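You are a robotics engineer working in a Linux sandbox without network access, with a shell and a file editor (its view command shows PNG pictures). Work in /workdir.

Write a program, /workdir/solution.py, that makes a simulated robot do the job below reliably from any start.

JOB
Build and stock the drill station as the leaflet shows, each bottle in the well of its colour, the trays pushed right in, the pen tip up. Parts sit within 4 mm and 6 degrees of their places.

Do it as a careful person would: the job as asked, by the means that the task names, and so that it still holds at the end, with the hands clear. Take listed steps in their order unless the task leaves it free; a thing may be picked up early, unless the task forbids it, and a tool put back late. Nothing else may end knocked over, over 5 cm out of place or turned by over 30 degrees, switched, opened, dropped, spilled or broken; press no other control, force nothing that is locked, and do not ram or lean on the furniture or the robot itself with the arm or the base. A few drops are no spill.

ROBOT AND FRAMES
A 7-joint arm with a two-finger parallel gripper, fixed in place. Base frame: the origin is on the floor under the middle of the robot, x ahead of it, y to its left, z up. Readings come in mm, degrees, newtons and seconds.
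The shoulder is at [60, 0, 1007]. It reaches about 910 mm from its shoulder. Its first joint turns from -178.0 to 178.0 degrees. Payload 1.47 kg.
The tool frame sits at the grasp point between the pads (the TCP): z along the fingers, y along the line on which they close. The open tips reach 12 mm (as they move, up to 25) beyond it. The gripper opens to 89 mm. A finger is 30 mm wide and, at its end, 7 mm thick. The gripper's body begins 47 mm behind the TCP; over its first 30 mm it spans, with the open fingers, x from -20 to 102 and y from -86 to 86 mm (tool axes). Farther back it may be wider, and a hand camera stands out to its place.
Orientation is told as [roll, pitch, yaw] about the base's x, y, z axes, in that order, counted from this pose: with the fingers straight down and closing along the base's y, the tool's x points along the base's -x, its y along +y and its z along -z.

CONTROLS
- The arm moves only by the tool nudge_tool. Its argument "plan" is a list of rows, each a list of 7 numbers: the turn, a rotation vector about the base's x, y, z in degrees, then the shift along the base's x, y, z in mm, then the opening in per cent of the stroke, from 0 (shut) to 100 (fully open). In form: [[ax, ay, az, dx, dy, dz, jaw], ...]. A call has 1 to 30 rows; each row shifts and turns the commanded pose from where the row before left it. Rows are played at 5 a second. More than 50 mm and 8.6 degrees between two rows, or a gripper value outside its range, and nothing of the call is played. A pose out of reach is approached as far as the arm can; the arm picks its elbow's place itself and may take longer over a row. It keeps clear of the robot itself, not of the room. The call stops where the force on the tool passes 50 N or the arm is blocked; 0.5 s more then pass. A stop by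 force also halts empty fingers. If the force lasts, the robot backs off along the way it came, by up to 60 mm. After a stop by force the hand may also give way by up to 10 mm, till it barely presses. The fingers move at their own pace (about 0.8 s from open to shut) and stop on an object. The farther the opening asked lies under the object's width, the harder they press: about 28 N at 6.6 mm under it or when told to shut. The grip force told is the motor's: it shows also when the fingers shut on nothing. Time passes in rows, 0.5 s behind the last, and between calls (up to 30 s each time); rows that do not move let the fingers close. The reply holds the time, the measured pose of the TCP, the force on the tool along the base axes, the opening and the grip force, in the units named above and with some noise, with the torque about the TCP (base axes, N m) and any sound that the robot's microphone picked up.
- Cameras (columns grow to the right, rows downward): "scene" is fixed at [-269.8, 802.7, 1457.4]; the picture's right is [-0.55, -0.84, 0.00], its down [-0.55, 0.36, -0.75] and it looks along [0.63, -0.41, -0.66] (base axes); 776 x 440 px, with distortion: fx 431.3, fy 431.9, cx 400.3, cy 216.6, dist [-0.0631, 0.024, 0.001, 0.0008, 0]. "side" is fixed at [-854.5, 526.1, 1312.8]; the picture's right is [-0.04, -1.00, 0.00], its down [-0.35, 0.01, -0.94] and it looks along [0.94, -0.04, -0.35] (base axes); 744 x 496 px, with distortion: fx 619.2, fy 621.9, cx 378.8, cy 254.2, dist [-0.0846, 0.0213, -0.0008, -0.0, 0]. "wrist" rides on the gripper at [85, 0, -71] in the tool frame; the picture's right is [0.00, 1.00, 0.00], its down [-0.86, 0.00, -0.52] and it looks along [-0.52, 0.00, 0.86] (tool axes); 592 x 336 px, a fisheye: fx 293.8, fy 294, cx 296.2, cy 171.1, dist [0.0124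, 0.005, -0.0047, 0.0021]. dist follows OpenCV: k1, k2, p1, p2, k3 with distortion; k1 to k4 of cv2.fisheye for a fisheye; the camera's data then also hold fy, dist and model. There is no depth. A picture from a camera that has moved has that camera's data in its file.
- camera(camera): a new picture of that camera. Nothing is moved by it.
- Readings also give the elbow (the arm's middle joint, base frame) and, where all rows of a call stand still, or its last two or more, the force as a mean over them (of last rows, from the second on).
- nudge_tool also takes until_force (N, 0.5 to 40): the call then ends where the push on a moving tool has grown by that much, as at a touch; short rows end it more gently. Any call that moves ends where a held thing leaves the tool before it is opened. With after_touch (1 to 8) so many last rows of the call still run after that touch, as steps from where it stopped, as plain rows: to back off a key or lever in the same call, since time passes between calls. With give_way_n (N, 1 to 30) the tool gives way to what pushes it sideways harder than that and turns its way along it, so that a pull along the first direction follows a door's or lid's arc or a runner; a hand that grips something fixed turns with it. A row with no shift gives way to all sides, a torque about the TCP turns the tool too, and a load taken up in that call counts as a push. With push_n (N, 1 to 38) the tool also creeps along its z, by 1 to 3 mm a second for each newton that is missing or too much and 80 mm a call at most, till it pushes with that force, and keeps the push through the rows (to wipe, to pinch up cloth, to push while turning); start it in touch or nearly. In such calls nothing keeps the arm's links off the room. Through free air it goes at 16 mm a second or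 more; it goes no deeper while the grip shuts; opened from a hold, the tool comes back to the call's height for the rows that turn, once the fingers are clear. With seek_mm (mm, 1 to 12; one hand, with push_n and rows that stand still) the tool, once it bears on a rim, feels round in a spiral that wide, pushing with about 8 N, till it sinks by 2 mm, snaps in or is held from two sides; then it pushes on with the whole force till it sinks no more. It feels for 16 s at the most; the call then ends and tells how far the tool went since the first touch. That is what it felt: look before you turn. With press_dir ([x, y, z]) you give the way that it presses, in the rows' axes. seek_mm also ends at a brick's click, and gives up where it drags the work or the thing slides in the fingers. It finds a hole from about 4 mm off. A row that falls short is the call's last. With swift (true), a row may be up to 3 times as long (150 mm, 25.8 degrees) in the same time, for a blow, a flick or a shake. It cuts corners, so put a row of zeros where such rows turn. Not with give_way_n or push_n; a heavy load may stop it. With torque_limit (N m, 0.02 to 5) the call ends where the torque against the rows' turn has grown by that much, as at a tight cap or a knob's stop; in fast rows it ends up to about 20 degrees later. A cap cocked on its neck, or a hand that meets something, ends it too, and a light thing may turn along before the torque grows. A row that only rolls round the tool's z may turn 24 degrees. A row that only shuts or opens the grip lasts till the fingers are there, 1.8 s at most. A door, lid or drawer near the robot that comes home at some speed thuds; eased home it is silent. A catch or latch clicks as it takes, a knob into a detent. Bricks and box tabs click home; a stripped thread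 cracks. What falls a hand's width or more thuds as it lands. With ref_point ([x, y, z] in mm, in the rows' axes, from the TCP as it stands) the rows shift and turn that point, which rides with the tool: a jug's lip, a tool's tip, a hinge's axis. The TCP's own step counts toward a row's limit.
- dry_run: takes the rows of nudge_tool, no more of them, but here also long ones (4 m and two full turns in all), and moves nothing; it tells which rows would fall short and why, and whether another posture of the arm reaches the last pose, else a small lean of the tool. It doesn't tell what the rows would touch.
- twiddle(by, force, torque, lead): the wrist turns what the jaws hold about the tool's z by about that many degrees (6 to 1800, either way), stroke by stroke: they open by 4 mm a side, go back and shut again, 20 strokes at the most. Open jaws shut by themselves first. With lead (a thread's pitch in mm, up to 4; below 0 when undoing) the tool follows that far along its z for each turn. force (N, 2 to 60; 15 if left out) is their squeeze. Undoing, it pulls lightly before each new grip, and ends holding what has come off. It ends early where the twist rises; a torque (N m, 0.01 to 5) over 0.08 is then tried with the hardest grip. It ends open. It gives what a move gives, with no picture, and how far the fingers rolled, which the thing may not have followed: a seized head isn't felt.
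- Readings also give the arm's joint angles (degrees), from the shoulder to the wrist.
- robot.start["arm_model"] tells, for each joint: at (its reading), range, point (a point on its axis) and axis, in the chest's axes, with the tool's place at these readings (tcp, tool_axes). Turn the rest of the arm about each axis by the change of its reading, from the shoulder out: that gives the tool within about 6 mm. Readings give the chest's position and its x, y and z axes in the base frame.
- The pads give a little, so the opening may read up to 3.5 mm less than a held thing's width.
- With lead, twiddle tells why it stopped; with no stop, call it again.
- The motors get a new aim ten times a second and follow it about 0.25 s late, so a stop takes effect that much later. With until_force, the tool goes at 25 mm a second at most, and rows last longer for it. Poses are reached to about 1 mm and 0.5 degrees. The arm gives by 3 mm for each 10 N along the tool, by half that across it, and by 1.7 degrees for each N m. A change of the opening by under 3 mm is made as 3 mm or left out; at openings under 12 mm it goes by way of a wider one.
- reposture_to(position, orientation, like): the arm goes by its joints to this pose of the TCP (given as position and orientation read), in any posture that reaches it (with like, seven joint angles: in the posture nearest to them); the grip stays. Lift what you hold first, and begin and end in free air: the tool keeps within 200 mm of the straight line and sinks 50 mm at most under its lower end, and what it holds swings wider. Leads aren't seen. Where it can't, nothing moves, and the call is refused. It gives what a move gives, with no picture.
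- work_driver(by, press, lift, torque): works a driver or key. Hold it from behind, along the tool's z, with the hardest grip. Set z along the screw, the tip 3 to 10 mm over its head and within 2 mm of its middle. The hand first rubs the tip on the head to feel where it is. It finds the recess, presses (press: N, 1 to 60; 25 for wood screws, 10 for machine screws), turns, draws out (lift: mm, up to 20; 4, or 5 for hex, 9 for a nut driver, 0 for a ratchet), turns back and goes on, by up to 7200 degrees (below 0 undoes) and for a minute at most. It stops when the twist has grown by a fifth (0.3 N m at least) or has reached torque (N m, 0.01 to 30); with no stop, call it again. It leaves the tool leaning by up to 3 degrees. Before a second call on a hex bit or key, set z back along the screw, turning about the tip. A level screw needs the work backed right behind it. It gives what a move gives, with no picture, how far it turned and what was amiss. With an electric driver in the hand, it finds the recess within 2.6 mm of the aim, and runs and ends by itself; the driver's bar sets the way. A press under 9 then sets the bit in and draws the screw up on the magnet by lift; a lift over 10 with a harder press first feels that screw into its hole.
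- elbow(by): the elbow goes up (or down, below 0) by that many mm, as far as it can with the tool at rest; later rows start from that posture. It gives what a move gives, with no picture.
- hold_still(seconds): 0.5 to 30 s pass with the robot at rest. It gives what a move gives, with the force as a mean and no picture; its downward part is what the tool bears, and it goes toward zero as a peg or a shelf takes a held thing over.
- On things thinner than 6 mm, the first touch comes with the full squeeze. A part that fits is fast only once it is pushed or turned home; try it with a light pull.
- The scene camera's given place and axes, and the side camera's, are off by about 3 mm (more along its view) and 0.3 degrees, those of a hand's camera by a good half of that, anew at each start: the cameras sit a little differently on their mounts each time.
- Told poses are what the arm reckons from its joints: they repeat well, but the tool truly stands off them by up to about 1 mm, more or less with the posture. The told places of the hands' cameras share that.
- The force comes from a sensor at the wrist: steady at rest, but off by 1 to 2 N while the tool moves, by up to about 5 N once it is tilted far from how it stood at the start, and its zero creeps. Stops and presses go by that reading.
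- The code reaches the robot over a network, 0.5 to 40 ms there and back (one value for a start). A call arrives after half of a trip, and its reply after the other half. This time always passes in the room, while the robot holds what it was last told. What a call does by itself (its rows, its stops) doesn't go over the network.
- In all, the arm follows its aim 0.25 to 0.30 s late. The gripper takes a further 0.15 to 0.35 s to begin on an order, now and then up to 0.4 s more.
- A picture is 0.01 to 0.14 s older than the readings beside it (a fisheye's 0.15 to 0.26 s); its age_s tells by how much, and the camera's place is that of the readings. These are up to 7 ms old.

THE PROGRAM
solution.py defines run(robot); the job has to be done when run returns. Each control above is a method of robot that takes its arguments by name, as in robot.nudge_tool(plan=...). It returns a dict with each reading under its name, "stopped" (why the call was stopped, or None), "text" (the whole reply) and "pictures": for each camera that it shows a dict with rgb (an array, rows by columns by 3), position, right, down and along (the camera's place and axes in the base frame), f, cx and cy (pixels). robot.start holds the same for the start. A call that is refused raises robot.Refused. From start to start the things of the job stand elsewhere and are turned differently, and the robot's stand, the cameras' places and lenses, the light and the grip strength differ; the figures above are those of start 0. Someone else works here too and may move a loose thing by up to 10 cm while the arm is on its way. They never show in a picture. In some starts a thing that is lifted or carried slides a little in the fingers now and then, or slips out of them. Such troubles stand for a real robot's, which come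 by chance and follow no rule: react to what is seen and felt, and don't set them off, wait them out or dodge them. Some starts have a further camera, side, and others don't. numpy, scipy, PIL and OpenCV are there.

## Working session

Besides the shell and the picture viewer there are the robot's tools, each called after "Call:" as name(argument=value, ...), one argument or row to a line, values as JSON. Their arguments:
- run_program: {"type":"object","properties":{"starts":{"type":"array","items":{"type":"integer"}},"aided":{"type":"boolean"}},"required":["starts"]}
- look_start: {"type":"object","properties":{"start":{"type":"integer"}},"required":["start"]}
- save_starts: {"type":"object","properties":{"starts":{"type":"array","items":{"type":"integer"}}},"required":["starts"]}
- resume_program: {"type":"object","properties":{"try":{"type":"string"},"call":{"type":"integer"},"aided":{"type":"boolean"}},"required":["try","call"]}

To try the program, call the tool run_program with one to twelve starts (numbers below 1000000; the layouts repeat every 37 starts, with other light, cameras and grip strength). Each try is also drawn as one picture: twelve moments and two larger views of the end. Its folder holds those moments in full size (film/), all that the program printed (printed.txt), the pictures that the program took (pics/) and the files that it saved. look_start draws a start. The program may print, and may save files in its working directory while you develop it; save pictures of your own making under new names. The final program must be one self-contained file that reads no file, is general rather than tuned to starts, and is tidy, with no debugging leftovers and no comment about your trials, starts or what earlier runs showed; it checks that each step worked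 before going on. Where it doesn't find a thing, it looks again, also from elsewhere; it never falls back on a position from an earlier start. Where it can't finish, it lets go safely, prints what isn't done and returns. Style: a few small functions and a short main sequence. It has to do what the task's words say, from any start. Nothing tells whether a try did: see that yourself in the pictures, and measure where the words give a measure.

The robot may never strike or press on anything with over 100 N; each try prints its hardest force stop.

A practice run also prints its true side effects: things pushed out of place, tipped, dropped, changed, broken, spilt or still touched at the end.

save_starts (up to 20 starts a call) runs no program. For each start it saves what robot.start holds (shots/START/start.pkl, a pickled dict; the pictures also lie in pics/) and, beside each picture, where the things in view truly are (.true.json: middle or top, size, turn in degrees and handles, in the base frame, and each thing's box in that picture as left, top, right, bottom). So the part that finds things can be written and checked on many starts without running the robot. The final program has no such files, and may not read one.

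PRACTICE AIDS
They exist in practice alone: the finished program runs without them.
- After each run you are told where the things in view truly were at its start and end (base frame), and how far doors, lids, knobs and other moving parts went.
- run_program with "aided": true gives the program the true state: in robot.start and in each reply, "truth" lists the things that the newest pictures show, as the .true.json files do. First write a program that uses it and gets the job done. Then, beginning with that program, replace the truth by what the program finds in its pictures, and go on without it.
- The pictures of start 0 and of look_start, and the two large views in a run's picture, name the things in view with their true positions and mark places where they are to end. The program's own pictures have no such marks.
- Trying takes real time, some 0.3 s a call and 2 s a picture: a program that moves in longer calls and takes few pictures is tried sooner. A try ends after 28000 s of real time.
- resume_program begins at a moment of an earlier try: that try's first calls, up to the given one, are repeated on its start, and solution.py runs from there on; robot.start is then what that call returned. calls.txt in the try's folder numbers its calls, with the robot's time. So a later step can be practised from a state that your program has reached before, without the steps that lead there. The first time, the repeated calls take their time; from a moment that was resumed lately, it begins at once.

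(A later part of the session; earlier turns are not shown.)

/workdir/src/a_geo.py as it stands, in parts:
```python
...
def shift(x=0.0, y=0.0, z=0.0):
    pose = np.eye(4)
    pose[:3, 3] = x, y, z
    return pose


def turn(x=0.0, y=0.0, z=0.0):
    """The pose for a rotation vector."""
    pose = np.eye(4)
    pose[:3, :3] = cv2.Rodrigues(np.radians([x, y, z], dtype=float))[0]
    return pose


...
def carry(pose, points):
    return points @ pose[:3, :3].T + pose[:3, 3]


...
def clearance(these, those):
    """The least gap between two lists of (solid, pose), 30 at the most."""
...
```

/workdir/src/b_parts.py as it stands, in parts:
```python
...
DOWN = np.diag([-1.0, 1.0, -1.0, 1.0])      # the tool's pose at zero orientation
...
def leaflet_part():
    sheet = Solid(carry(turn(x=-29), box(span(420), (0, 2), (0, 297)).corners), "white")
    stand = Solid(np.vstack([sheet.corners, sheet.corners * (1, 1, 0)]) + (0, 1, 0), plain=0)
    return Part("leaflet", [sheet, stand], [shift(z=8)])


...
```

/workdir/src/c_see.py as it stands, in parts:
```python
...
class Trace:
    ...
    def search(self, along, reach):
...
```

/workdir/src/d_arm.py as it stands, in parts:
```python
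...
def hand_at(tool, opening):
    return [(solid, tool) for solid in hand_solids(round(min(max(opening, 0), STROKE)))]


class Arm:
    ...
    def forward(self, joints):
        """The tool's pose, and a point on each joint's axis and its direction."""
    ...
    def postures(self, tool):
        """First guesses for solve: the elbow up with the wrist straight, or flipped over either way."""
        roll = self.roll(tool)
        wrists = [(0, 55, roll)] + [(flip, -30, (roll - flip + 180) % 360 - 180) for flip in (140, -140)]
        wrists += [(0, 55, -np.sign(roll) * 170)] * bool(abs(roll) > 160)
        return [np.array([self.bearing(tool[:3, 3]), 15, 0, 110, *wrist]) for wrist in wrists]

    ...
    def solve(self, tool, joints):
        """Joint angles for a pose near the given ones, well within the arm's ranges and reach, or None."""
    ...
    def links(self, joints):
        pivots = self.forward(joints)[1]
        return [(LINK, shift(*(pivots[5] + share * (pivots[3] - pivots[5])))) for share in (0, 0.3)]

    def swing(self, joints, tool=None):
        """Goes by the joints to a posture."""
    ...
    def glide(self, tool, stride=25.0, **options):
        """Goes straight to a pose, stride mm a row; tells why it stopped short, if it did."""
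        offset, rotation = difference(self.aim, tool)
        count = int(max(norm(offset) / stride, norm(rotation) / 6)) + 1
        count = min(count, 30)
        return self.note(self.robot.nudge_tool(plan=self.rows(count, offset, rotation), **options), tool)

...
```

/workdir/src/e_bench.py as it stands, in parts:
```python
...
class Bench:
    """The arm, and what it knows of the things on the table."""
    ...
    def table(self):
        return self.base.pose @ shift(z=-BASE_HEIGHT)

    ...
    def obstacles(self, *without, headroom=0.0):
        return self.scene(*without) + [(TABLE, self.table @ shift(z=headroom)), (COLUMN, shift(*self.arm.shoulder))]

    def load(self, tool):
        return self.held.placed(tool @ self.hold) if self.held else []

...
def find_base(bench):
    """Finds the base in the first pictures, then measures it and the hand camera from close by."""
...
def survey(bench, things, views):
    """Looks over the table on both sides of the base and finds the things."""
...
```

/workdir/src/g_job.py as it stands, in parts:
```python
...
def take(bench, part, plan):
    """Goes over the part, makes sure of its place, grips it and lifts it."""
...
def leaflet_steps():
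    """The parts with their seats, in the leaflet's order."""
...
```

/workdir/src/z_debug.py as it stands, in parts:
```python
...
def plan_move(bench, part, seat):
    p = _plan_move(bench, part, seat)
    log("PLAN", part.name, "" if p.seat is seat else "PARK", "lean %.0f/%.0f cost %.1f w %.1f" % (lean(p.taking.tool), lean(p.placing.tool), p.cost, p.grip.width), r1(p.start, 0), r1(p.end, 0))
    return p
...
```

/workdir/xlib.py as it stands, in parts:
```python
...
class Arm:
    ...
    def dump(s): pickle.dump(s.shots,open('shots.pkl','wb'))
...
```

```bash
cd /workdir; cat src/e_bench.py src/f_plan.py
```

```text
# ---------------------------------------------------------------- the bench: what is where

SEEN, CONFIRMED = 0.42, 0.24            # the agreement from which a part counts as found; as still there
LOOSE_HEIGHT = 58.0                     # loose things stand no higher over the table
TABLE = box(span(2400), span(2400), (-200, 0))
COLUMN = turned([(60, -600), (60, 60)])


class Bench:
    """The arm, and what it knows of the things on the table."""

    def __init__(self, robot):
        self.arm, self.base, self.rack = Arm(robot), base_part(), rack_part()
        self.things, self.mount, self.balance = [self.base], np.eye(4), np.ones(3)
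        self.held = self.hold = None    # the part in the fingers and its pose in the tool frame
        self.fitted = []                # the parts that are in their seats

    @property
    def table(self):
        return self.base.pose @ shift(z=-BASE_HEIGHT)

    def scene(self, *without):
        return [piece for thing in self.things if thing.pose is not None and thing not in without + (self.held,)
                for piece in thing.placed()]

    def obstacles(self, *without, headroom=0.0):
        return self.scene(*without) + [(TABLE, self.table @ shift(z=headroom)), (COLUMN, shift(*self.arm.shoulder))]

    def load(self, tool):
        return self.held.placed(tool @ self.hold) if self.held else []

    def snap(self):
        time.sleep(0.5)                 # the picture lags behind the arm
        picture = self.arm.robot.camera(camera="wrist")["pictures"]["wrist"]
        view = View(picture, hand_at(self.arm.tool, self.arm.opening)[:6])
        view.correct(self.mount, self.balance)
        return view

    def route(self, end):
        """Postures that lead to the end clear of everything, the arm raised no more than need be."""
        arm, obstacles = self.arm, self.obstacles(headroom=LOOSE_HEIGHT)

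        def room(joints):
            tool = arm.forward(joints)[0]
            return clearance(hand_at(tool, arm.opening) + arm.links(joints) + self.load(tool), obstacles)

        def free(a, b):
            count = int(abs(b - a) @ [0.5, 0.5, 0.3, 0.4, 0.2, 0.2, 0.1]) + 3
            return all(room(joints) > margin for joints in np.linspace(a, b, count)[1:])

        def raised(joints, share):
            crane = np.r_[arm.bearing(arm.forward(joints)[1][5]), -5, 0, 80, joints[4:]]
            return joints + share * (crane - joints)

        start = arm.joints
        margin = min(15, room(start) - 3, room(end) - 3)
        ways = [[]] + [way for share in (0.15, 0.3, 0.5, 0.75, 1)
                       for way in ([raised((start + end) / 2, share)], [raised(start, share), raised(end, share)])]
        for way in ways:
            legs = list(zip([start] + way, way + [end]))
            if all(free(*leg) for leg in legs):
                return [joints for a, b in legs
                        for joints in np.linspace(a, b, 2 + int(abs(b - a)[[0, 4, 5]].max() / 75))[1:]]
        raise Barred("no free way")

    def travel(self, tool, joints):
        """Goes to a posture; where the way is barred, straight up first and straight down at the end."""
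        arm = self.arm
        for lift in (0, 80, 160):
            high = shift(z=lift) @ tool
            end = arm.solve(high, joints) if lift else None
            try:
                for via in self.route(joints if end is None else end)[:-1]:
                    self.check(arm.swing(via))
                if end is None:
                    return self.check(arm.swing(joints, tool))
                self.check(arm.swing(end, high))
                return self.check(arm.glide(tool))
            except Barred:
                self.check(arm.glide(shift(z=80 * (arm.tool[2, 3] < arm.shoulder[2] + 100)) @ arm.aim))
        raise Setback("the arm finds no way")

    def check(self, stopped):
        """Raises if the load is gone or a move in free air was stopped."""
        if self.held and self.arm.opening < 2.5:
            raise Setback(f"the {self.held.name} slipped out of the fingers")
        if stopped:
            raise Setback(f"a move was stopped: {stopped}")

    def look(self, point, distance, spin=0, lean=20):
        """Views of a point (one, or none if out of reach); spin 0 has the base's length across the picture."""
        arm = self.arm
        bearing, heading = arm.bearing(point), np.degrees(np.arctan2(*self.base.pose[1::-1, 1]))
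        for tilt in sorted(range(0, 56, 5), key=lambda tilt: abs(tilt - lean)):
            tool = turn(z=bearing) @ turn(y=-tilt) @ turn(z=heading - bearing + spin + 180) @ DOWN
            tool[:3, 3] = point - tool[:3, :3] @ (CAMERA + distance * GAZE)
            joints = arm.solve(tool, arm.postures(tool)[0])
            if joints is not None and clearance(hand_at(tool, arm.opening) + arm.links(joints),
                                                self.obstacles(headroom=LOOSE_HEIGHT)) > 20:
                self.travel(tool, joints)
                return [self.snap()]
        return []

    def search(self, part, views, area, size, cell=2.0):
        """Finds a part in the rack or within an area of the table; its pose is None if it is not seen there."""
        scene = self.scene(part)
        reaches = (5, 3, 2, 1.5) if cell < 5 else (10, 6, 4, 2)

        def vacant(pose):
            return clearance(part.placed(pose)[:1], scene) > -2.5

        def best(guesses, rise):
            found = [settle(part, guess, views, scene, (5 * cell, 5 * cell, rise), 0.04, reaches) for guess in guesses]
            found += [settle(part, part.end_for_end(pose), views, scene, (5 * cell, 5 * cell, rise), 0.04, reaches)
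                      for pose, _ in sorted(found, key=lambda entry: -entry[1])[:2]]
            return max([entry for entry in found if vacant(entry[0])] + [(None, SEEN)], key=lambda entry: entry[1])[0]

        def grounded(pose):
            height = carry(inv(self.table) @ pose, part.corners)[:, 2].min()
            above = min(height, height - MAT, key=abs)
            return fit(part, shift(z=-above) @ pose, views, scene, (5, 5, 0.01, 0.01, 0.01, 5))[0] if abs(above) < 3 else pose

        slots = [] if self.rack.pose is None else [self.rack.pose @ shift(end * slot) @ turn(z=spin)
                                                   for slot in part.slots for end in (-1, 1) for spin in (0, 180)]
        pose = best(filter(vacant, slots), 0.5)
        if pose is None:
            pose = best((guess for rest in part.rests for guess in
                         list(filter(vacant, candidates(part, rest, views, area, size, cell)))[:int(2 * cell)]), 5 * cell)
            pose = grounded(pose) if pose is not None and cell < 4 else pose
        part.pose = pose
        return pose is not None


def find_base(bench):
    """Finds the base in the first pictures, then measures it and the hand camera from close by."""
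    arm, base = bench.arm, bench.base
    views = [View(picture) for picture in arm.robot.start["pictures"].values()]
    area = shift(*arm.shoulder) @ shift(400, 0, -267)
    if not bench.search(base, views, area, (450, 800), cell=4.0):
        raise Setback("the base was not found")
    middle = base.pose[:3, 3]
    close = [view for how in ((330, 0, 20), (270, 90, 0), (270, -90, 0), (260, 0, 0))
             for view in bench.look(middle, *how)]
    base.pose, _ = fit(base, base.pose, close[:1], [], (30, 30, 10, 0.01, 0.01, 10), reaches=(12, 8, 5))
    bench.mount, bench.balance = calibrate(base, close)
    for view in close:
        view.correct(bench.mount, bench.balance)
    fixed = [view for view in views if view.lens["model"] != "fisheye"]
    for view in fixed:
        view.correct(np.eye(4), colour_cast(base, [view]))
    return close, fixed


def survey(bench, things, views):
    """Looks over the table on both sides of the base and finds the things."""
    bench.things += things
    for looks in (((-330, -30, 390, 0, 15), (-400, -40, 330, 70, 10), (340, -10, 400, 0, 15), (390, -40, 340, -70, 10),
                   (290, 50, 330, 0, 25)),
                  ((-300, 60, 420, 40, 25), (-330, -130, 380, -30, 10), (330, -130, 380, 30, 10), (330, 80, 400, -40, 25))):
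        views += [view for x, y, *how in looks for view in bench.look(carry(bench.table, np.array([x, y, 0])), *how)]
        if all([bench.search(thing, views, bench.table @ shift(0, -40), (620, 240))
                for thing in things if thing.pose is None]):
            return


def track_base(bench, views, lost=False):
    """Brings the base's pose, and that of all that stands in it, up to date; tells whether it was seen."""
    base, before = bench.base, bench.base.pose
    scene = bench.scene(base) + bench.load(bench.arm.tool)
    guesses = [before] + [before @ shift(x, y) for x, y in circle(6)[::2]]
    if lost:
        scene, guesses = [], candidates(base, base.rests[0], views, bench.table, (130, 130), 3)[:6]
    pose, score = before, SEEN
    for guess in guesses:
        if score < 0.6 or lost:
            pose, score = max((pose, score), fit(base, guess, views, scene, (4, 4, 0.3, 0.01, 0.01, 2)),
                              key=lambda entry: entry[1])
    for thing in bench.fitted + [base]:
        thing.pose = pose @ inv(before) @ thing.pose
    return score > SEEN


def find_again(bench, part):
    """Looks for a part whose place is not known: where it was lost first, then further off."""
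    views, near = [], bench.table[:3, 3] if part.last_seen is None else part.last_seen
    area = shift(*near[:2] - bench.table[:2, 3]) @ bench.table
    for size, looks in ((150, ((0, 0, 330, 0, 20), (0, 0, 300, 60, 5))), (220, ((0, 0, 300, -60, 5), (0, -90, 380, 0, 0))),
                        (420, ((-230, 0, 400, 0, 20), (230, 0, 400, 0, 20), (-230, 0, 350, 60, 5), (230, 0, 350, -60, 5)))):
        views += [view for x, y, *how in looks for view in bench.look(carry(area, np.array([x, y, 0])), *how)]
        if views and bench.search(part, views, area, (size, min(size, 280))):
            return
    raise Setback(f"the {part.name} was not found")


# ---------------------------------------------------------------- choosing how to take a part

@dataclass(eq=False)
class Seat:
    """Where a part is to go, in the station's frame."""
    pose: np.ndarray
    depth: float                # how far it slides in
    way_out: tuple = (0, 0, 1)
    ride: float = 0.0           # how high over its seat it slides
    final: bool = True          # False where it is only set down

    def short_by(self, distance):
        """The shift, in the station's frame, of a part that still has so far to go."""
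        return distance * np.array(self.way_out, float) + (0, 0, self.ride)


@dataclass(eq=False)
class Passage:
    """The hand's way between free air and a part: straight down from the hover, then along the lane."""
    tool: np.ndarray
    hover: np.ndarray
    postures: list              # (cost, joints at the hover), the easiest first
    opening: float


class Plan:
    """A grip with its two passages; goal is the seat's pose, or one that is alike."""

    def __init__(self, grip, seat, taking, placing, goal):
        self.grip, self.seat, self.taking, self.placing, self.goal = grip, seat, taking, placing, goal
        self.cost, self.start, self.end = min(
            ((grip.cost + first + second + abs(start - end) @ [1, 1, 1, 1, 2, 1, 0.5] / 120, start, end)
             for (first, start), (second, end) in product(taking.postures, placing.postures)), key=lambda entry: entry[0])


def lean(tool):
    return angle(tool[:3, 2], np.array([0, 0, -1]))


def passage(bench, part, grip, pose, lane, gaps):
    """The way to a part at a pose with this grip, or None. The fingers stand off by the wider of two gaps if they can."""
    arm, tool, others = bench.arm, pose @ grip.tool, bench.obstacles(part)
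    if not arm.within_reach(tool):
        return None
    wide, narrow = (clearance(hand_at(tool, grip.width + 2 * gap), others) for gap in gaps)
    gap, least = (gaps[0], wide) if wide > min(narrow, 4) - 0.5 else (gaps[1], narrow)
    opening, roomy = grip.width + 2 * gap, bench.scene(part) + [(TABLE, bench.table @ shift(z=LOOSE_HEIGHT))]
    steps = [share * lane for share in np.linspace(0, 1, 1 + int(norm(lane) / 20))[1:]]
    steps += [lane + (0, 0, height) for height in range(12, 220, 12)]
    tools = [tool]
    for step in steps:
        tools.insert(0, shift(*step) @ tool)
        hand = hand_at(tools[0], opening)
        least = min(least, clearance(hand, others))
        if least < 0.8:
            return None
        if step[2] > 40 and min(clearance(hand, roomy + part.placed(pose)),
                                clearance(part.placed(shift(*step) @ pose), roomy)) > 22:
            break
    cost, postures = lean(tool) / 10 + max(5 - least, 0) + (gaps[0] - gap) / 2, []
    for guess in arm.postures(tool):
        track = arm.follow(tools[:-1:2] + [tool], guess)
        if track and min(clearance(arm.links(joints), others) for joints in track) > 0:
            postures.append((cost + max(map(arm.strain, track)), track[0]))
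    return Passage(tool, tools[0], sorted(postures, key=lambda entry: entry[0]), opening) if postures else None


def alike(part, pose):
    """All poses in which the part looks as at this one."""
    return [pose @ turn(z=spin) for spin in range(0, 360, part.period or 15)]


def promising(bench, pairs):
    """Of (pose, grip) pairs, those with the hand from above, the easiest first."""
    def effort(pair):
        tool = pair[0] @ pair[1].tool
        return lean(tool) / 10 + abs(bench.arm.roll(tool)) / 90 + pair[1].cost

    return sorted((pair for pair in pairs if lean(pair[0] @ pair[1].tool) < 58), key=effort)


def ways_in(bench, part, grip, seat, known):
    """The best (passage, goal) that brings a part held with this grip into the seat, or None."""
    lane = bench.base.pose[:3, :3] @ seat.short_by(seat.depth + 8) * (seat.ride > 0)
    found = []
    for goal, _ in promising(bench, [(goal, grip) for goal in alike(part, seat.pose)]):
        pose = bench.base.pose @ goal
        key = (np.round(pose @ grip.tool, 2) + 0).tobytes()
        if key not in known:
            known[key] = passage(bench, part, grip, pose, lane, (5, 3))
        if known[key]:
            found.append((known[key], goal))
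    return min(found, key=lambda entry: entry[0].postures[0][0], default=None)


def best_plan(bench, part, pose, seat, known, enough=6):
    """The best of the first few ways to move a part from a pose into a seat, or None."""
    plans = []
    for _, grip in promising(bench, [(pose, grip) for grip in part.grips]):
        taking = passage(bench, part, grip, pose, np.zeros(3), (8, 4.5))
        placing = taking and ways_in(bench, part, grip, seat, known)
        if placing:
            plans.append(Plan(grip, seat, taking, *placing))
        if len(plans) == enough:
            break
    return min(plans, key=lambda plan: plan.cost, default=None)


def stopovers(bench, part):
    """Free places before the base where the part could be set down as it last rested."""
    rest = max(part.rests, key=lambda rest: rest[2, 2] * part.pose[2, 2] - abs(rest[2, 2] - part.pose[2, 2]))
    rest, scene = shift(*-carry(rest, part.middle)[:2], -BASE_HEIGHT) @ rest, bench.scene(part)
    for yaw in sorted(range(-150, 181, 30), key=abs):
        poses = [shift(x, -135) @ turn(z=yaw) @ rest for x in (30, 0, 60, -30, 90, -60, 120)]
        rooms = [clearance(part.placed(bench.base.pose @ pose), scene) // 5 for pose in poses]
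        if max(rooms) > 0:
            yield Seat(poses[np.argmax(rooms)], 0, final=False)


def plan_move(bench, part, seat):
    """A plan that leads into the seat, or else to a stopover from which one does."""
    known = {}
    direct = best_plan(bench, part, part.pose, seat, known)
    if direct and direct.cost < 22:
        return direct
    choices = [(direct.cost, direct)] if direct else []
    for stopover in stopovers(bench, part):
        onward = best_plan(bench, part, bench.base.pose @ stopover.pose, seat, known, 1)
        first = onward and best_plan(bench, part, part.pose, stopover, {}, 3)
        if first:
            choices.append(((first.cost + onward.cost) / 2 + 10, first))
    if not choices:
        raise Setback(f"no grip leads from where the {part.name} is to its place")
    return min(choices, key=lambda choice: choice[0])[1]


def plan_onward(bench, seats):
    """A plan that brings the held part, as it now sits in the fingers, into one of the seats, or else sets it down."""
    arm, part = bench.arm, bench.held
    grip, here = Grip(inv(bench.hold), arm.opening), Passage(arm.tool, arm.tool, [(0, arm.joints)], arm.opening)
    origin = Seat(inv(bench.base.pose) @ part.pose, TAB * bool(part.slots and part.pose[2, 2] > 0.9), final=False)
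    for seat in chain(seats, [origin], stopovers(bench, part)):
        placing = ways_in(bench, part, grip, seat, {})
        if placing:
            return Plan(grip, seat, here, *placing)
    raise Setback(f"the {part.name} cannot be put down as it is held")
```

```bash
cd /workdir; cat src/g_job.py src/z_debug.py; cat lg.sh dev.py resume.py
```

```text
# ---------------------------------------------------------------- handling

def take(bench, part, plan):
    """Goes over the part, makes sure of its place, grips it and lifts it."""
    arm, grip, way = bench.arm, plan.grip, plan.taking
    rise = way.hover[2, 3] - way.tool[2, 3]
    arm.grip(way.opening)
    bench.travel(way.hover, plan.start)
    for height in (32, 0):
        pose, score = settle(part, part.pose, [bench.snap()], bench.scene(part), (5, 5, 1), 0.15)
        if score < CONFIRMED or norm((carry(pose, part.middle) - carry(part.pose, part.middle))[:2]) > 6:
            raise Setback(f"the {part.name} is not where it was")
        part.pose, tool = pose, pose @ grip.tool
        arm.glide(shift(z=arm.aim[2, 3] - tool[2, 3]) @ tool)
        arm.trim()
        if arm.glide(shift(z=height) @ tool, 4, until_force=5) and arm.tool[2, 3] - tool[2, 3] > 4:
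            raise Setback(f"the fingers met something at the {part.name}")
    arm.grip(0)
    if not -4.5 < arm.opening - grip.width < 2:
        raise Setback(f"the fingers missed the {part.name}")
    astray = carry(inv(arm.tool), tool[:3, 3]) * (1, 0, 1)
    bench.held, bench.hold = part, shift(*astray) @ inv(grip.tool)
    bench.check(arm.glide(shift(z=20) @ arm.aim, 3))
    bench.check(arm.glide(shift(z=rise) @ tool))


def regauge(bench, view):
    """Measures how the part sits in the fingers; it may have slid or swivelled between the pads."""
    arm, part, scene = bench.arm, bench.held, bench.scene()
    tips = arm.tool @ shift(z=tip_reach(arm.opening) - 6)

    def tried(slide):
        guess = tips @ slide @ inv(tips) @ arm.tool @ bench.hold
        return fit(part, guess, [view], scene, (3, 1, 3, 0.5, 4, 1.5), tips)

    pose, score = tried(np.eye(4))
    if score < 0.6:
        slides = [shift(x, 0, z) for x, z in circle(7)[::2]] + [turn(y=swivel) for swivel in (-35, -20, -10, 10, 20, 35)]
        pose, score = max((pose, score + 0.08), *map(tried, slides), key=lambda entry: entry[1])
    if score > CONFIRMED:
        bench.hold = inv(arm.tool) @ pose


def line_up(bench, plan):
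    """Takes a picture of the held part and the base; raises if the plan no longer fits them."""
    view, before = bench.snap(), bench.base.pose
    regauge(bench, view)
    if not track_base(bench, [view]) and plan.seat.final:
        track_base(bench, bench.look(before[:3, 3], 330) + bench.look(before[:3, 3], 330, 30, 35), lost=True)
        raise Setback("the base is not where it was")
    offset, rotation = difference(plan.grip.tool, inv(bench.hold))
    if norm(offset) > 4.5 or norm(rotation) > 4:
        raise Setback(f"the {bench.held.name} has shifted in the fingers")


def insert(bench, plan):
    """Slides the held part from the mouth of its seat right in, feeling for the mouth if it must."""
    arm, seat, axes = bench.arm, plan.seat, bench.base.pose[:3, :3]
    home, out = bench.base.pose @ plan.goal @ inv(bench.hold), axes @ seat.way_out

    def at(distance):
        return shift(*axes @ seat.short_by(distance)) @ home

    def to_go():
        return (arm.tool[:3, 3] - home[:3, 3]) @ out

    arm.glide(at(seat.depth + 4))
    arm.trim()
    if seat.ride:
        if not (arm.glide(at(seat.depth - 10), 1, until_force=3) or arm.glide(at(6), 4, until_force=3)):
            arm.glide(at(0), 1, until_force=2.5)
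            arm.glide(shift(z=-seat.ride - 2) @ arm.aim, 0.5, until_force=2)
    else:
        arm.glide(at(-3), 1, until_force=5)
        if to_go() > seat.depth - 3:
            arm.feel(-out, 12, 3)
        elif to_go() > 3:
            arm.glide(shift(*-out * (to_go() + 3)) @ arm.aim, 1, until_force=8)
    bench.check(None)
    if to_go() > (3.5 if seat.ride else seat.depth / 2):
        arm.glide(shift(*out * (seat.depth + 8 - to_go())) @ arm.aim, 5)
        raise Setback(f"the {bench.held.name} does not go in")


def let_go(bench, opening, way_out, rise):
    """Opens the fingers and draws the hand back and up."""
    arm, part = bench.arm, bench.held
    part.pose, bench.held = arm.tool @ bench.hold, None
    arm.grip(opening)
    arm.glide(shift(*25 * way_out) @ arm.aim, 8)
    arm.glide(shift(z=max(rise - 25 * way_out[2], 0)) @ shift(*way_out * (60, 60, 0)) @ arm.aim)


def deliver(bench, plan):
    """Carries the held part to the plan's seat, puts it in and lets go."""
    arm, seat, way = bench.arm, plan.seat, plan.placing
    bench.travel(way.hover, plan.end)
    line_up(bench, plan)
    mouth = bench.base.pose @ shift(*seat.short_by(seat.depth + 8)) @ plan.goal @ inv(bench.hold)
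    bench.check(arm.glide(shift(z=arm.aim[2, 3] - mouth[2, 3]) @ mouth))
    bench.check(arm.glide(mouth, 5, until_force=6))
    if seat.depth:
        line_up(bench, plan)
        insert(bench, plan)
    else:
        arm.glide(shift(z=-20) @ arm.aim, 1, until_force=3)
    let_go(bench, way.opening, bench.base.pose[:3, :3] @ seat.way_out, way.hover[2, 3] - way.tool[2, 3])


def sits(bench, part, seat, views):
    """Whether the views show the part in its seat; its pose is updated."""
    goal = bench.base.pose @ min(alike(part, seat.pose), key=lambda pose: norm(bench.base.pose @ pose - part.pose))
    pose, score = fit(part, goal, views, bench.scene(part), (3, 3, 2, 2, 2, 3))
    offset, rotation = difference(goal, pose)
    if score > SEEN:
        part.pose = pose
    return score > SEEN and norm(offset) < 3.5 and norm(rotation) < 5


def recover(bench, part):
    """After a setback, brings the hand into free air; a part that it does not hold has to be looked for."""
    arm = bench.arm
    if bench.held and arm.opening < 2.5:
        bench.held = None
        part.lose(arm.tool[:3, 3])
    elif not bench.held and part.pose is not None:
        part.lose()
    if not bench.held:
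        arm.grip(max(arm.jaw, arm.opening + 10))
    arm.glide(shift(z=max(bench.table[2, 3] + 190 - arm.tool[2, 3], 0)) @ arm.aim, 10)


def assemble(bench, part, seat):
    """Brings one part into its seat, trying again after a setback."""
    for _ in range(10):
        try:
            if bench.held:
                retries += 1
                plan = plan_onward(bench, [plan.seat] if retries < 3 else [])
            else:
                if part.pose is None:
                    find_again(bench, part)
                plan, retries = plan_move(bench, part, seat), 0
                take(bench, part, plan)
            deliver(bench, plan)
            if plan.seat.final:
                bench.fitted.append(part)
                view = bench.snap()
                track_base(bench, [view])
                sits(bench, part, seat, [view])
                return True
            part.lose()
        except Setback as setback:
            print(setback)
            recover(bench, part)
    return False


def leaflet_steps():
    """The parts with their seats, in the leaflet's order."""
    steps = [(bottle_part(colour), Seat(shift(*well, -WELL_DEPTH), WELL_DEPTH)) for colour, well in WELLS.items()]
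    steps += [(side_part("left side"), Seat(shift(-SIDE_X, TOWER_Y), TAB)),
              (side_part("right side"), Seat(shift(SIDE_X, TOWER_Y) @ turn(z=180), TAB)),
              (back_part(), Seat(shift(0, BACK_Y), TAB)),
              (roof_part(), Seat(shift(0, TOWER_Y, TOWER_HEIGHT), 8))]
    steps += [(tray_part(colour), Seat(shift(0, BACK_Y - 3, top), 98, (0, -1, 0), 3)) for colour, top in RAIL_TOPS.items()]
    return steps + [(pen_part(), Seat(shift(*PEN_HOLE, -2.5), TAB)),
                    (pot_part(), Seat(shift(0, TOWER_Y, TOWER_HEIGHT + 8), 12))]


def run(robot):
    bench, steps = Bench(robot), leaflet_steps()
    close, fixed = find_base(bench)
    leaflet = leaflet_part()
    bench.things.append(leaflet)
    bench.search(leaflet, fixed + close, bench.table @ shift(0, 280), (450, 200), cell=6.0)
    survey(bench, sorted([bench.rack] + [part for part, _ in steps], key=lambda part: -part.solids[0].radius), close)
    build(bench, steps)


def build(bench, steps):
    for part, seat in steps:
        if not assemble(bench, part, seat):
            print("not done:", part.name)
            return




# ================= development hooks
import pickle, sys, traceback
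_L = open("log.txt", "w"); _S = []; _B = [None]; _T = [0.0]
def log(*a):
    _L.write("%6.1f " % _T[0] + " ".join(str(x) for x in a) + "\n"); _L.flush()
def r1(v, n=1): return np.round(np.asarray(v, float), n).tolist()
def loc(P):
    b = _B[0].base.pose
    return r1((inv(b) @ P)[:3, 3]) if b is not None else r1(P[:3, 3])
_note = Arm.note
def note(self, reply, aim=None):
    _T[0] = reply["time_s"]; self.reply = reply
    t = reply["text"]
    for line in t.split("\n"):
        if any(k in line.lower() for k in ("sound", "heard", "thud", "click", "seek", "short", "left the")): log("   TEXT", line[:250])
    return _note(self, reply, aim)
Arm.note = note
def _wrap_move(name):
    f = getattr(Arm, name)
    def g(self, *a, **k):
        before = self.tool
        r = f(self, *a, **k)
        tool = a[0] if name == "glide" else (a[1] if len(a) > 1 else None)
        e = difference(inv(_B[0].base.pose) @ tool, inv(_B[0].base.pose) @ self.tool) if tool is not None else ([], [])
        log("  ", name, loc(self.tool), "err", r1(e[0]), r1(e[1]), "F", r1(self.force), "w", self.opening,
            "J" + str(r1(self.joints, 0)) + (" dJ %.0f" % abs(self.joints - a[0]).max()) if name == "swing" else "J%d,%d" % (self.joints[4], self.joints[6]), k.get("until_force", ""), (r or "").replace("stopped in row", "STOP")[:60].split(": the force on the tool changed")[0])
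        return r
    setattr(Arm, name, g)
_wrap_move("glide"); _wrap_move("swing")
_feel = Arm.feel
def feel(self, *a):
    r = _feel(self, *a); log("   feel", loc(self.tool), "F", r1(self.force), "w", self.opening, r, "|", " / ".join(l for l in self.reply["text"].split("\n") if ":" not in l or l.split(":")[0] not in "time_s position orientation force mean force wrist_torque gripper_width grasp_force joint angles elbow chest position chest axes")[-300:]); return r
Arm.feel = feel
_grip = Arm.grip
def grip(self, o):
    _grip(self, o); log("   grip", round(o, 1), "->", self.opening, self.reply["grasp_force"], "F", r1(self.force))
Arm.grip = grip
_init = Bench.__init__
def init(self, robot):
    _init(self, robot); _B[0] = self
    pickle.dump({k: robot.start[k] for k in ("arm_model", "chest position")}, open("start.pkl", "wb"))
Bench.__init__ = init
_snap = Bench.snap
def snap(self):
    v = _snap(self); v.n = len(_S)
    _S.append(dict(tool=self.arm.tool, opening=self.arm.opening, mount=self.mount, balance=self.balance, held=self.held and self.held.name, hold=self.hold,
                   poses={t.name: t.pose for t in self.things}, cam={k: x for k, x in v.lens.items() if k != "rgb"}, fits=[], why=sys._getframe(1).f_code.co_name))
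    pickle.dump(_S, open("states.pkl", "wb"))
    return v
Bench.snap = snap
_fit = fit
def fit(part, guess, views, *a, **k):
    pose, score = _fit(part, guess, views, *a, **k)
    who = sys._getframe(1).f_code.co_name
    if who not in ("search", "settle", "<listcomp>", "<genexpr>", "<lambda>") and hasattr(views[0], "n"):
        b = _B[0].base.pose; d = difference(inv(b) @ guess @ shift(*part.middle), inv(b) @ pose @ shift(*part.middle))
        if who != "tried" or sys._getframe(2).f_code.co_name == "regauge" and (not _S[views[-1].n]["fits"] or score > max(f[3] for f in _S[views[-1].n]["fits"]) + .03): log(" fit", who, part.name, "pic", views[-1].n, "score %.2f" % score, "d", r1(d[0]), r1(d[1]))
        _S[views[-1].n]["fits"].append((part.name, guess, pose, score))
    return pose, score
_settle = settle
def settle(part, guess, views, *a, **k):
    pose, score = _settle(part, guess, views, *a, **k)
    if sys._getframe(1).f_code.co_name == "take":
        b = _B[0].base.pose; d = difference(inv(b) @ guess @ shift(*part.middle), inv(b) @ pose @ shift(*part.middle))
        log(" fit take", part.name, "pic", views[-1].n, "score %.2f" % score, "d", r1(d[0]), r1(d[1]))
        _S[views[-1].n]["fits"].append((part.name, guess, pose, score))
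    return pose, score
_search = Bench.search
def search(self, part, views, *a, **k):
    r = _search(self, part, views, *a, **k)
    log(" search", part.name, len(views), r and (loc(part.pose), "yaw %.0f tilt %.1f score %.2f" % (np.degrees(np.arctan2(*(inv(self.base.pose) @ part.pose)[1::-1, 1])) - 90,
        angle(part.pose[:3, 2], np.array([0, 0, 1.])), agreement(part, part.pose, views, self.scene(part)))))
    return r
Bench.search = search
_plan_move = plan_move
def plan_move(bench, part, seat):
    p = _plan_move(bench, part, seat)
    log("PLAN", part.name, "" if p.seat is seat else "PARK", "lean %.0f/%.0f cost %.1f w %.1f" % (lean(p.taking.tool), lean(p.placing.tool), p.cost, p.grip.width), r1(p.start, 0), r1(p.end, 0))
    return p
_plan_onward = plan_onward
def plan_onward(bench, seats):
    p = _plan_onward(bench, seats)
    log("ONWARD", "final" if p.seat.final else "PARK", loc(bench.base.pose @ p.goal), "lean %.0f" % lean(p.placing.tool))
    return p
_sb = Setback.__init__
def sb(self, *a):
    _sb(self, *a); log("SETBACK", *a)
Setback.__init__ = sb
_run = run
def run(robot):
    try:
        _run(robot)
    except Exception:
        log(traceback.format_exc()); print(traceback.format_exc()[-600:])
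    b = _B[0]
    for t in b.things:
        if t.pose is not None: log("END", t.name, loc(t.pose))
    log("BASE", r1(b.base.pose[:3, 3]))
    pickle.dump(_S, open("states.pkl", "wb"))
#!/bin/bash
# lg.sh run from to
awk -v a=$2 -v b=$3 '$1+0>=a && $1+0<=b && $1 ~ /^[0-9.]+$/ && $2!="END"' runs/$1/log.txt | sed -E 's/, /,/g; s/\.0([],])/\1/g; s/ +/ /g' | cut -c1-${4:-170}
import glob,pickle,json,sys
src=''.join(open(f).read() for f in sorted(glob.glob('/workdir/src/[a-y]_*.py')))
exec(compile(src,'core','exec'),globals())
from util import save,sheet,truth,load
def overlay(view,items,sc=2,scene=(),crop=None):
    im=cv2.resize(view.lens['rgb'],None,fx=sc,fy=sc,interpolation=cv2.INTER_CUBIC); U=[]
    for part,pose in items:
        t=Trace(view,part,pose,[s for s in scene if s[0] not in part.solids],1.5)
        if len(t.pixels)==0: continue
        for (u,v),s in zip((t.pixels+.5)*sc-.5,t.support()):
            cv2.circle(im,(int(round(u)),int(round(v))),1,(0,255,255) if s>.5 else (255,0,255),-1); U.append((u,v))
    if crop and U:
        U=np.array(U); a=np.maximum(U.min(0)-crop,0).astype(int); b=(U.max(0)+crop).astype(int); im=im[a[1]:b[1],a[0]:b[0]]
    return im
def yaw(P): return np.degrees(np.arctan2(P[1,0],P[0,0]))
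def wview(c,w=89):
    told=shift(*c['position']); told[:3,:3]=np.transpose([c[a] for a in ('right','down','along')])
    M=shift(85,0,-71); M[:3,:3]=np.transpose([[0,1,0],[-.856,0,-.517],[-.517,0,.856]])
    return View(c,hand_at(told@inv(M),w)[:6])
def dataset(s):
    S=pickle.load(open(f'/workdir/runs/006_start{s}/shots.pkl','rb')); V=[wview(c) for _,c,_ in S]
    b=[t for t in truth(s) if t['name']=='station base'][0]
    base=base_part(); base.pose=shift(*b['centre'][:2],762)@turn(z=b['yaw'])
    m,bal=calibrate(base,[V[i] for i in (0,1,2,5)])
    for v in V: v.correct(m,bal)
    return base,V
class Run:
    def __init__(s,d):
        s.d=glob.glob(f'/workdir/runs/{d}')[0]; s.S=pickle.load(open(s.d+'/states.pkl','rb'))
        s.files=sorted(f for f in glob.glob(s.d+'/pics/*_wrist.png'))
        s.files=s.files[len(s.files)-len(s.S):]
        s.parts={p.name:p for p in [p for p,_ in leaflet_steps()]+[base_part(),rack_part(),leaflet_part()]}
    def view(s,i):
        st=s.S[i]; c=dict(st['cam']); c['rgb']=cv2.imread(s.files[i])[...,::-1].copy()
        v=View(c,hand_at(st['tool'],st['opening'])[:6]); k=s.S[max(i,min(5,len(s.S)-1))]; v.correct(k['mount'],k['balance']); return v
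    def scene(s,i,*without):
        st=s.S[i]; return [x for n,P in st['poses'].items() if P is not None and n not in without and n!=st['held'] for x in s.parts[n].placed(P)]
    def show(s,i,sc=2,crop=None,only=None):
        st=s.S[i]; return overlay(s.view(i),[(s.parts[n],P) for n,g,P,x in st['fits'] if not only or only in n],sc,s.scene(i,*[f[0] for f in st['fits']]),crop)
"""resume.py RUN PIC [body.py]: writes r.py which restores the bench as at that picture; prints the call number."""
import sys,pickle,base64,re,zlib
from util import load
d,pic=sys.argv[1],int(sys.argv[2]); S=pickle.load(open(f'runs/{d}/states.pkl','rb')); pic%=len(S); st=dict(S[pic])
calls=[l.split() for l in open(f'runs/{d}/calls.txt')]; n=[int(c[0]) for c in calls if c[-1]=='camera'][pic]
s0=pickle.load(open(f'runs/{d}/start.pkl','rb')) if __import__('os').path.exists(f'runs/{d}/start.pkl') else load(int(d.split('start')[1])%37)
for name,g,P,sc in st['fits']:
    if sc>.42 and name!=st['held']: st['poses'][name]=P
st.update(fits=None,cam=None,model={k:s0[k] for k in('arm_model','chest position')})
body=open(sys.argv[3]).read() if len(sys.argv)>3 else 'def body(bench, steps):\n    build(bench, [s for s in steps if s[0] not in bench.fitted])\n'
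open('r.py','w').write(f'''
import base64, zlib
{body}
def _run(robot):
    st = pickle.loads(zlib.decompress(base64.b64decode({base64.b64encode(zlib.compress(pickle.dumps(st)))!r})))
    robot.start.update(st["model"])
    bench, steps = Bench(robot), leaflet_steps()
    bench.things += [p for p, _ in steps] + [bench.rack, leaflet_part()]
    for t in bench.things:
        t.pose = st["poses"].get(t.name)
        if t.name == st["held"]: bench.held, bench.hold, bench.arm.jaw = t, st["hold"], 0
    if not bench.held: bench.arm.jaw = bench.arm.opening
    bench.mount, bench.balance = st["mount"], st["balance"]
    bench.fitted = [p for p, seat in steps if p.pose is not None and p is not bench.held and norm((p.pose - bench.base.pose @ seat.pose)[:3, 3]) < 8]
    body(bench, steps)
''')
print('resume at call',n,'held',st['held'],st['why'])
```

```bash
cd /workdir; ls runs; head -30 runs/017_start0/calls.txt; grep -h -i "refus" runs/017_start*/log.txt | cut -c1-400 | sort | uniq -c | sort -rn | head -5
```

```text
003_start0
004_start0
005_start0
006_start1
006_start12
006_start16
006_start2
006_start24
006_start28
006_start3
006_start4
007_start0
007_start1
008_start0
008_start3
009_start0
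010_start0
011_start0
012_start26
013_start26
014_start0
014_start26
015_start0
015_start14
015_start26
015_start5
016_start0
017_start0
017_start1
017_start14
017_start16
017_start21
017_start26
017_start3
017_start30
017_start34
017_start36
017_start5
017_start7
1 6.2 s reposture_to
2 6.8 s camera
3 9.3 s reposture_to
4 9.8 s camera
5 14.1 s reposture_to
6 14.6 s camera
7 17.1 s reposture_to
8 17.7 s camera
9 21.3 s reposture_to
10 21.8 s camera
11 23.8 s reposture_to
12 24.3 s camera
13 26.4 s reposture_to
14 26.9 s camera
15 28.9 s reposture_to
16 29.4 s camera
17 31.3 s reposture_to
18 31.9 s camera
19 63.2 s nudge_tool
20 65.3 s reposture_to
21 65.8 s camera
22 66.7 s nudge_tool
23 70.1 s nudge_tool
24 70.6 s camera
25 71.5 s nudge_tool
26 73.7 s nudge_tool
27 75.6 s nudge_tool
28 77.6 s nudge_tool
29 79.0 s nudge_tool
30 81.4 s reposture_to
      2  360.5 SETBACK a move was refused: it found no way there; nothing moved
      1  984.5 SETBACK a move was refused: it found no way there; nothing moved
      1  983.7 SETBACK a move was refused: it found no way there; nothing moved
      1  982.9 SETBACK a move was refused: it found no way there; nothing moved
      1  978.3 SETBACK a move was refused: it found no way there; nothing moved
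```

```bash
cd /workdir; cat t25.py; python -c "
import pickle
s=pickle.load(open('runs/017_start0/start.pkl','rb'))
import pprint; pprint.pprint(s)"
```

```text
from t8 import *
def stats(arm,a,b):
    P=np.array([arm.forward(q)[0][:3,3] for q in np.linspace(a,b,30)]); d=unit(P[-1]-P[0]); t=np.clip((P-P[0])@d,0,norm(P[-1]-P[0]))
    return 'dev %.0f sink %.0f'%(norm(P-P[0]-t[:,None]*d,axis=1).max(),min(P[0,2],P[-1,2])-P[:,2].min())
for s,a,b in ((0,[40,20,8,114,-66,10,-8],[15,33,18,118,-94,-39,38]),(1,[-22,1,-8,129,-25,6,26],[-35,13,5,155,-83,-52,14]),(5,[40,6,7,134,-67,2,-14],[4,21,9,141,-92,-50,23]),(26,[14,-39,-14,147,81,0,49],[53,-44,-30,155,147,-55,44]),(0,[1,20,12,136,-97,-37,36],[26,29,9,108,-114,-38,-114])):
    bench,_=world(s); arm=bench.arm; L=inv(bench.base.pose); a=np.array(a,float); b=np.array(b,float)
    print(s,stats(arm,a,b))
    for q in np.linspace(a,b,5):
        T,piv,_=arm.forward(q); print('   ',q.round(),carry(L,T[:3,3]).round(),'lean %.0f'%lean(T),'cam',carry(L@T,CAMERA).round(),'wrist',carry(L,piv[5]).round())
{'arm_model': {'at': [89.07, -19.94, 1.59, 117.16, 0.53, 82.79, -89.42],
               'axis': [[0.0, 0.0, 1.0],
                        [-0.9999, 0.0163, 0.0],
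                        [-0.0056, -0.341, 0.94],
                        [-0.9999, -0.0098, -0.0095],
                        [-0.0085, 0.992, -0.1258],
                        [-1.0, -0.0086, -0.0004],
                        [0.0004, -0.0003, -1.0]],
               'point': [[60.0, 0.0, 0.0],
                         [60.0, 0.0, 0.0],
                         [58.4, -99.9, 275.4],
                         [57.7, -50.6, 293.3],
                         [54.0, 298.9, 327.1],
                         [54.0, 298.9, 327.1],
                         [53.4, 374.9, 230.1]],
               'range': [[-175.0, 175.0],
                         [-116.0, 118.0],
                         [-175.0, 175.0],
                         [-3.0, 181.0],
                         [-175.0, 175.0],
                         [-95.0, 178.0],
                         [-175.0, 175.0]],
               'slides': [False, False, False, False, False, False, False],
               'tcp': [53.4, 374.8, 80.3],
               'tool_axes': [[-1.0, 0.0015, -0.0004],
                             [0.0015, 1.0, -0.0003],
                             [0.0004, -0.0003, -1.0]]},
 'chest position': [-0.1, -0.1, 1007.0]}
```

```bash
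cd /workdir; cat build.py; python t25.py 2>&1 | tail -32; cat > x3.py <<'EOF'
def _run(robot):
    bench, steps = Bench(robot), leaflet_steps()
    arm = bench.arm
    close, fixed = find_base(bench)
    leaflet = leaflet_part(); bench.things.append(leaflet)
    bench.search(leaflet, fixed + close, bench.table @ shift(0, 280), (450, 200), cell=6.0)
    rng = np.random.default_rng(int(abs(bench.base.pose[0, 3] * 100)))
    D = []
    def walk(n):
        k = 0
        while k < n:
            pos = carry(bench.table, np.array([rng.uniform(-300, 300), rng.uniform(-200, 60), rng.uniform(200, 330)]))
            tool = shift(*pos) @ turn(z=rng.uniform(-180, 180)) @ turn(y=rng.uniform(0, 55)) @ turn(z=rng.uniform(-180, 180)) @ DOWN
            G = arm.postures(tool); q = arm.solve(tool, G[rng.integers(3)])
            if q is None: continue
            a = arm.joints; share = min(1, rng.uniform(30, 110) / abs(q - a)[[0, 4, 5]].max())
            q = a + share * (q - a)
            obs = bench.obstacles(headroom=110)
            if min(clearance(hand_at(arm.forward(j)[0], arm.opening) + arm.links(j), obs) for j in np.linspace(a, q, 10)[1:]) < 10: continue
            k += 1; t0 = _T[0]
            try:
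                r = arm.swing(q); ok = True
            except Barred as e:
                r = str(e); ok = False
            D.append(dict(a=a, q=q, ok=ok, r=r, end=arm.joints, held=bench.held and bench.held.name, dt=_T[0] - t0, w=arm.opening))
            pickle.dump(D, open("walk.pkl", "wb"))
    walk(25)
    part, seat = steps[[0, 8, 12][rng.integers(3)]]
    survey(bench, sorted([bench.rack] + [p for p, _ in steps], key=lambda part: -part.solids[0].radius), close)
    take(bench, part, plan_move(bench, part, seat))
    arm.glide(shift(z=bench.table[2, 3] + 260 - arm.tool[2, 3]) @ arm.aim)
    walk(60)
EOF
python build.py dev x3.py
```

```text
import glob,sys
fs=sorted(glob.glob('/workdir/src/[a-y]_*.py'))+(['/workdir/src/z_debug.py'] if 'dev' in sys.argv else [])+[a for a in sys.argv[1:] if a.endswith('.py')]
s=''.join(open(f).read() for f in fs).rstrip()+'\n'
open('/workdir/solution.py','w').write(s); compile(s,'s','exec'); print(len(s.splitlines()),'lines')
0 dev 24 sink 4
    [ 40.  20.   8. 114. -66.  10.  -8.] [ -5.  41. 155.] lean 42 cam [-95.  25. 218.] wrist [  24. -154.  322.]
    [ 34.  23.  10. 115. -73.  -2.   4.] [-17.  35. 135.] lean 43 cam [-91.  15. 214.] wrist [  55. -157.  292.]
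    [ 28.  26.  13. 116. -80. -14.  15.] [-31.  16. 119.] lean 45 cam [-83.  -4. 215.] wrist [  86. -164.  264.]
    [ 21.  30.  16. 117. -87. -27.  26.] [-45. -14. 113.] lean 49 cam [-70. -30. 219.] wrist [ 116. -174.  237.]
    [ 15.  33.  18. 118. -94. -39.  38.] [-56. -53. 117.] lean 55 cam [-50. -60. 227.] wrist [ 143. -188.  211.]
1 dev 61 sink 3
    [-22.   1.  -8. 129. -25.   6.  26.] [264.  84. 248.] lean 45 cam [268.  94. 358.] wrist [ 174. -122.  376.]
    [-25.   4.  -5. 136. -40.  -8.  23.] [210.  88. 202.] lean 47 cam [195.  99. 312.] wrist [ 166. -135.  324.]
    [-28.   7.  -2. 142. -54. -23.  20.] [128.  71. 157.] lean 48 cam [107.  76. 265.] wrist [ 155. -156.  276.]
    [-32.  10.   2. 148. -68. -38.  17.] [ 30.  23. 124.] lean 49 cam [ 17.  19. 234.] wrist [ 141. -183.  234.]
    [-35.  13.   5. 155. -83. -52.  14.] [-64. -55. 121.] lean 55 cam [-58. -63. 231.] wrist [ 123. -214.  200.]
5 dev 29 sink 11
    [ 40.   6.   7. 134. -67.   2. -14.] [ 58.  50. 145.] lean 39 cam [-26.  12. 208.] wrist [ 131. -127.  319.]
    [ 31.  10.   8. 136. -73. -11.  -5.] [ 81.  37. 122.] lean 39 cam [ 11.   6. 202.] wrist [ 185. -132.  287.]
    [ 22.  14.   8. 138. -80. -24.   4.] [100.  13. 107.] lean 42 cam [ 49. -10. 203.] wrist [ 236. -147.  256.]
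    [ 13.  17.   8. 139. -86. -37.  14.] [114. -19. 104.] lean 47 cam [ 90. -33. 211.] wrist [ 283. -171.  227.]
    [  4.  21.   9. 141. -92. -50.  23.] [127. -56. 115.] lean 55 cam [134. -62. 225.] wrist [ 322. -203.  199.]
26 dev 47 sink 0
    [ 14. -39. -14. 147.  81.   0.  49.] [ 78.  54. 389.] lean 71 cam [140. -30. 351.] wrist [  19. -185.  468.]
    [ 24. -40. -18. 149.  98. -14.  48.] [ 85.  30. 340.] lean 66 cam [121. -67. 300.] wrist [   3. -185.  457.]
    [ 34. -42. -22. 151. 114. -28.  46.] [ 73. -16. 271.] lean 54 cam [  86. -123.  247.] wrist [ -14. -187.  444.]
    [ 43. -43. -26. 153. 130. -41.  45.] [ 42. -87. 205.] lean 36 cam [  42. -198.  213.] wrist [ -31. -189.  431.]
    [ 53. -44. -30. 155. 147. -55.  44.] [   2. -183.  164.] lean 15 cam [   0. -283.  211.] wrist [ -49. -193.  417.]
0 dev 9 sink 0
    [  1.  20.  12. 136. -97. -37.  36.] [  71. -153.   90.] lean 45 cam [  65. -144.  201.] wrist [ 219. -317.  224.]
    [   7.   22.   11.  129. -101.  -37.   -2.] [  47. -124.  100.] lean 45 cam [   1. -164.  193.] wrist [ 210. -271.  236.]
    [  14.   24.   10.  122. -106.  -38.  -39.] [ 18. -96. 110.] lean 45 cam [ -18. -189.  159.] wrist [ 192. -226.  250.]
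    [  20.   27.   10.  115. -110.  -38.  -76.] [-15. -72. 120.] lean 45 cam [   1. -181.  126.] wrist [ 168. -183.  265.]
    [  26.   29.    9.  108. -114.  -38. -114.] [-51. -50. 129.] lean 46 cam [  26. -129.  118.] wrist [ 136. -144.  281.]
1380 lines
```

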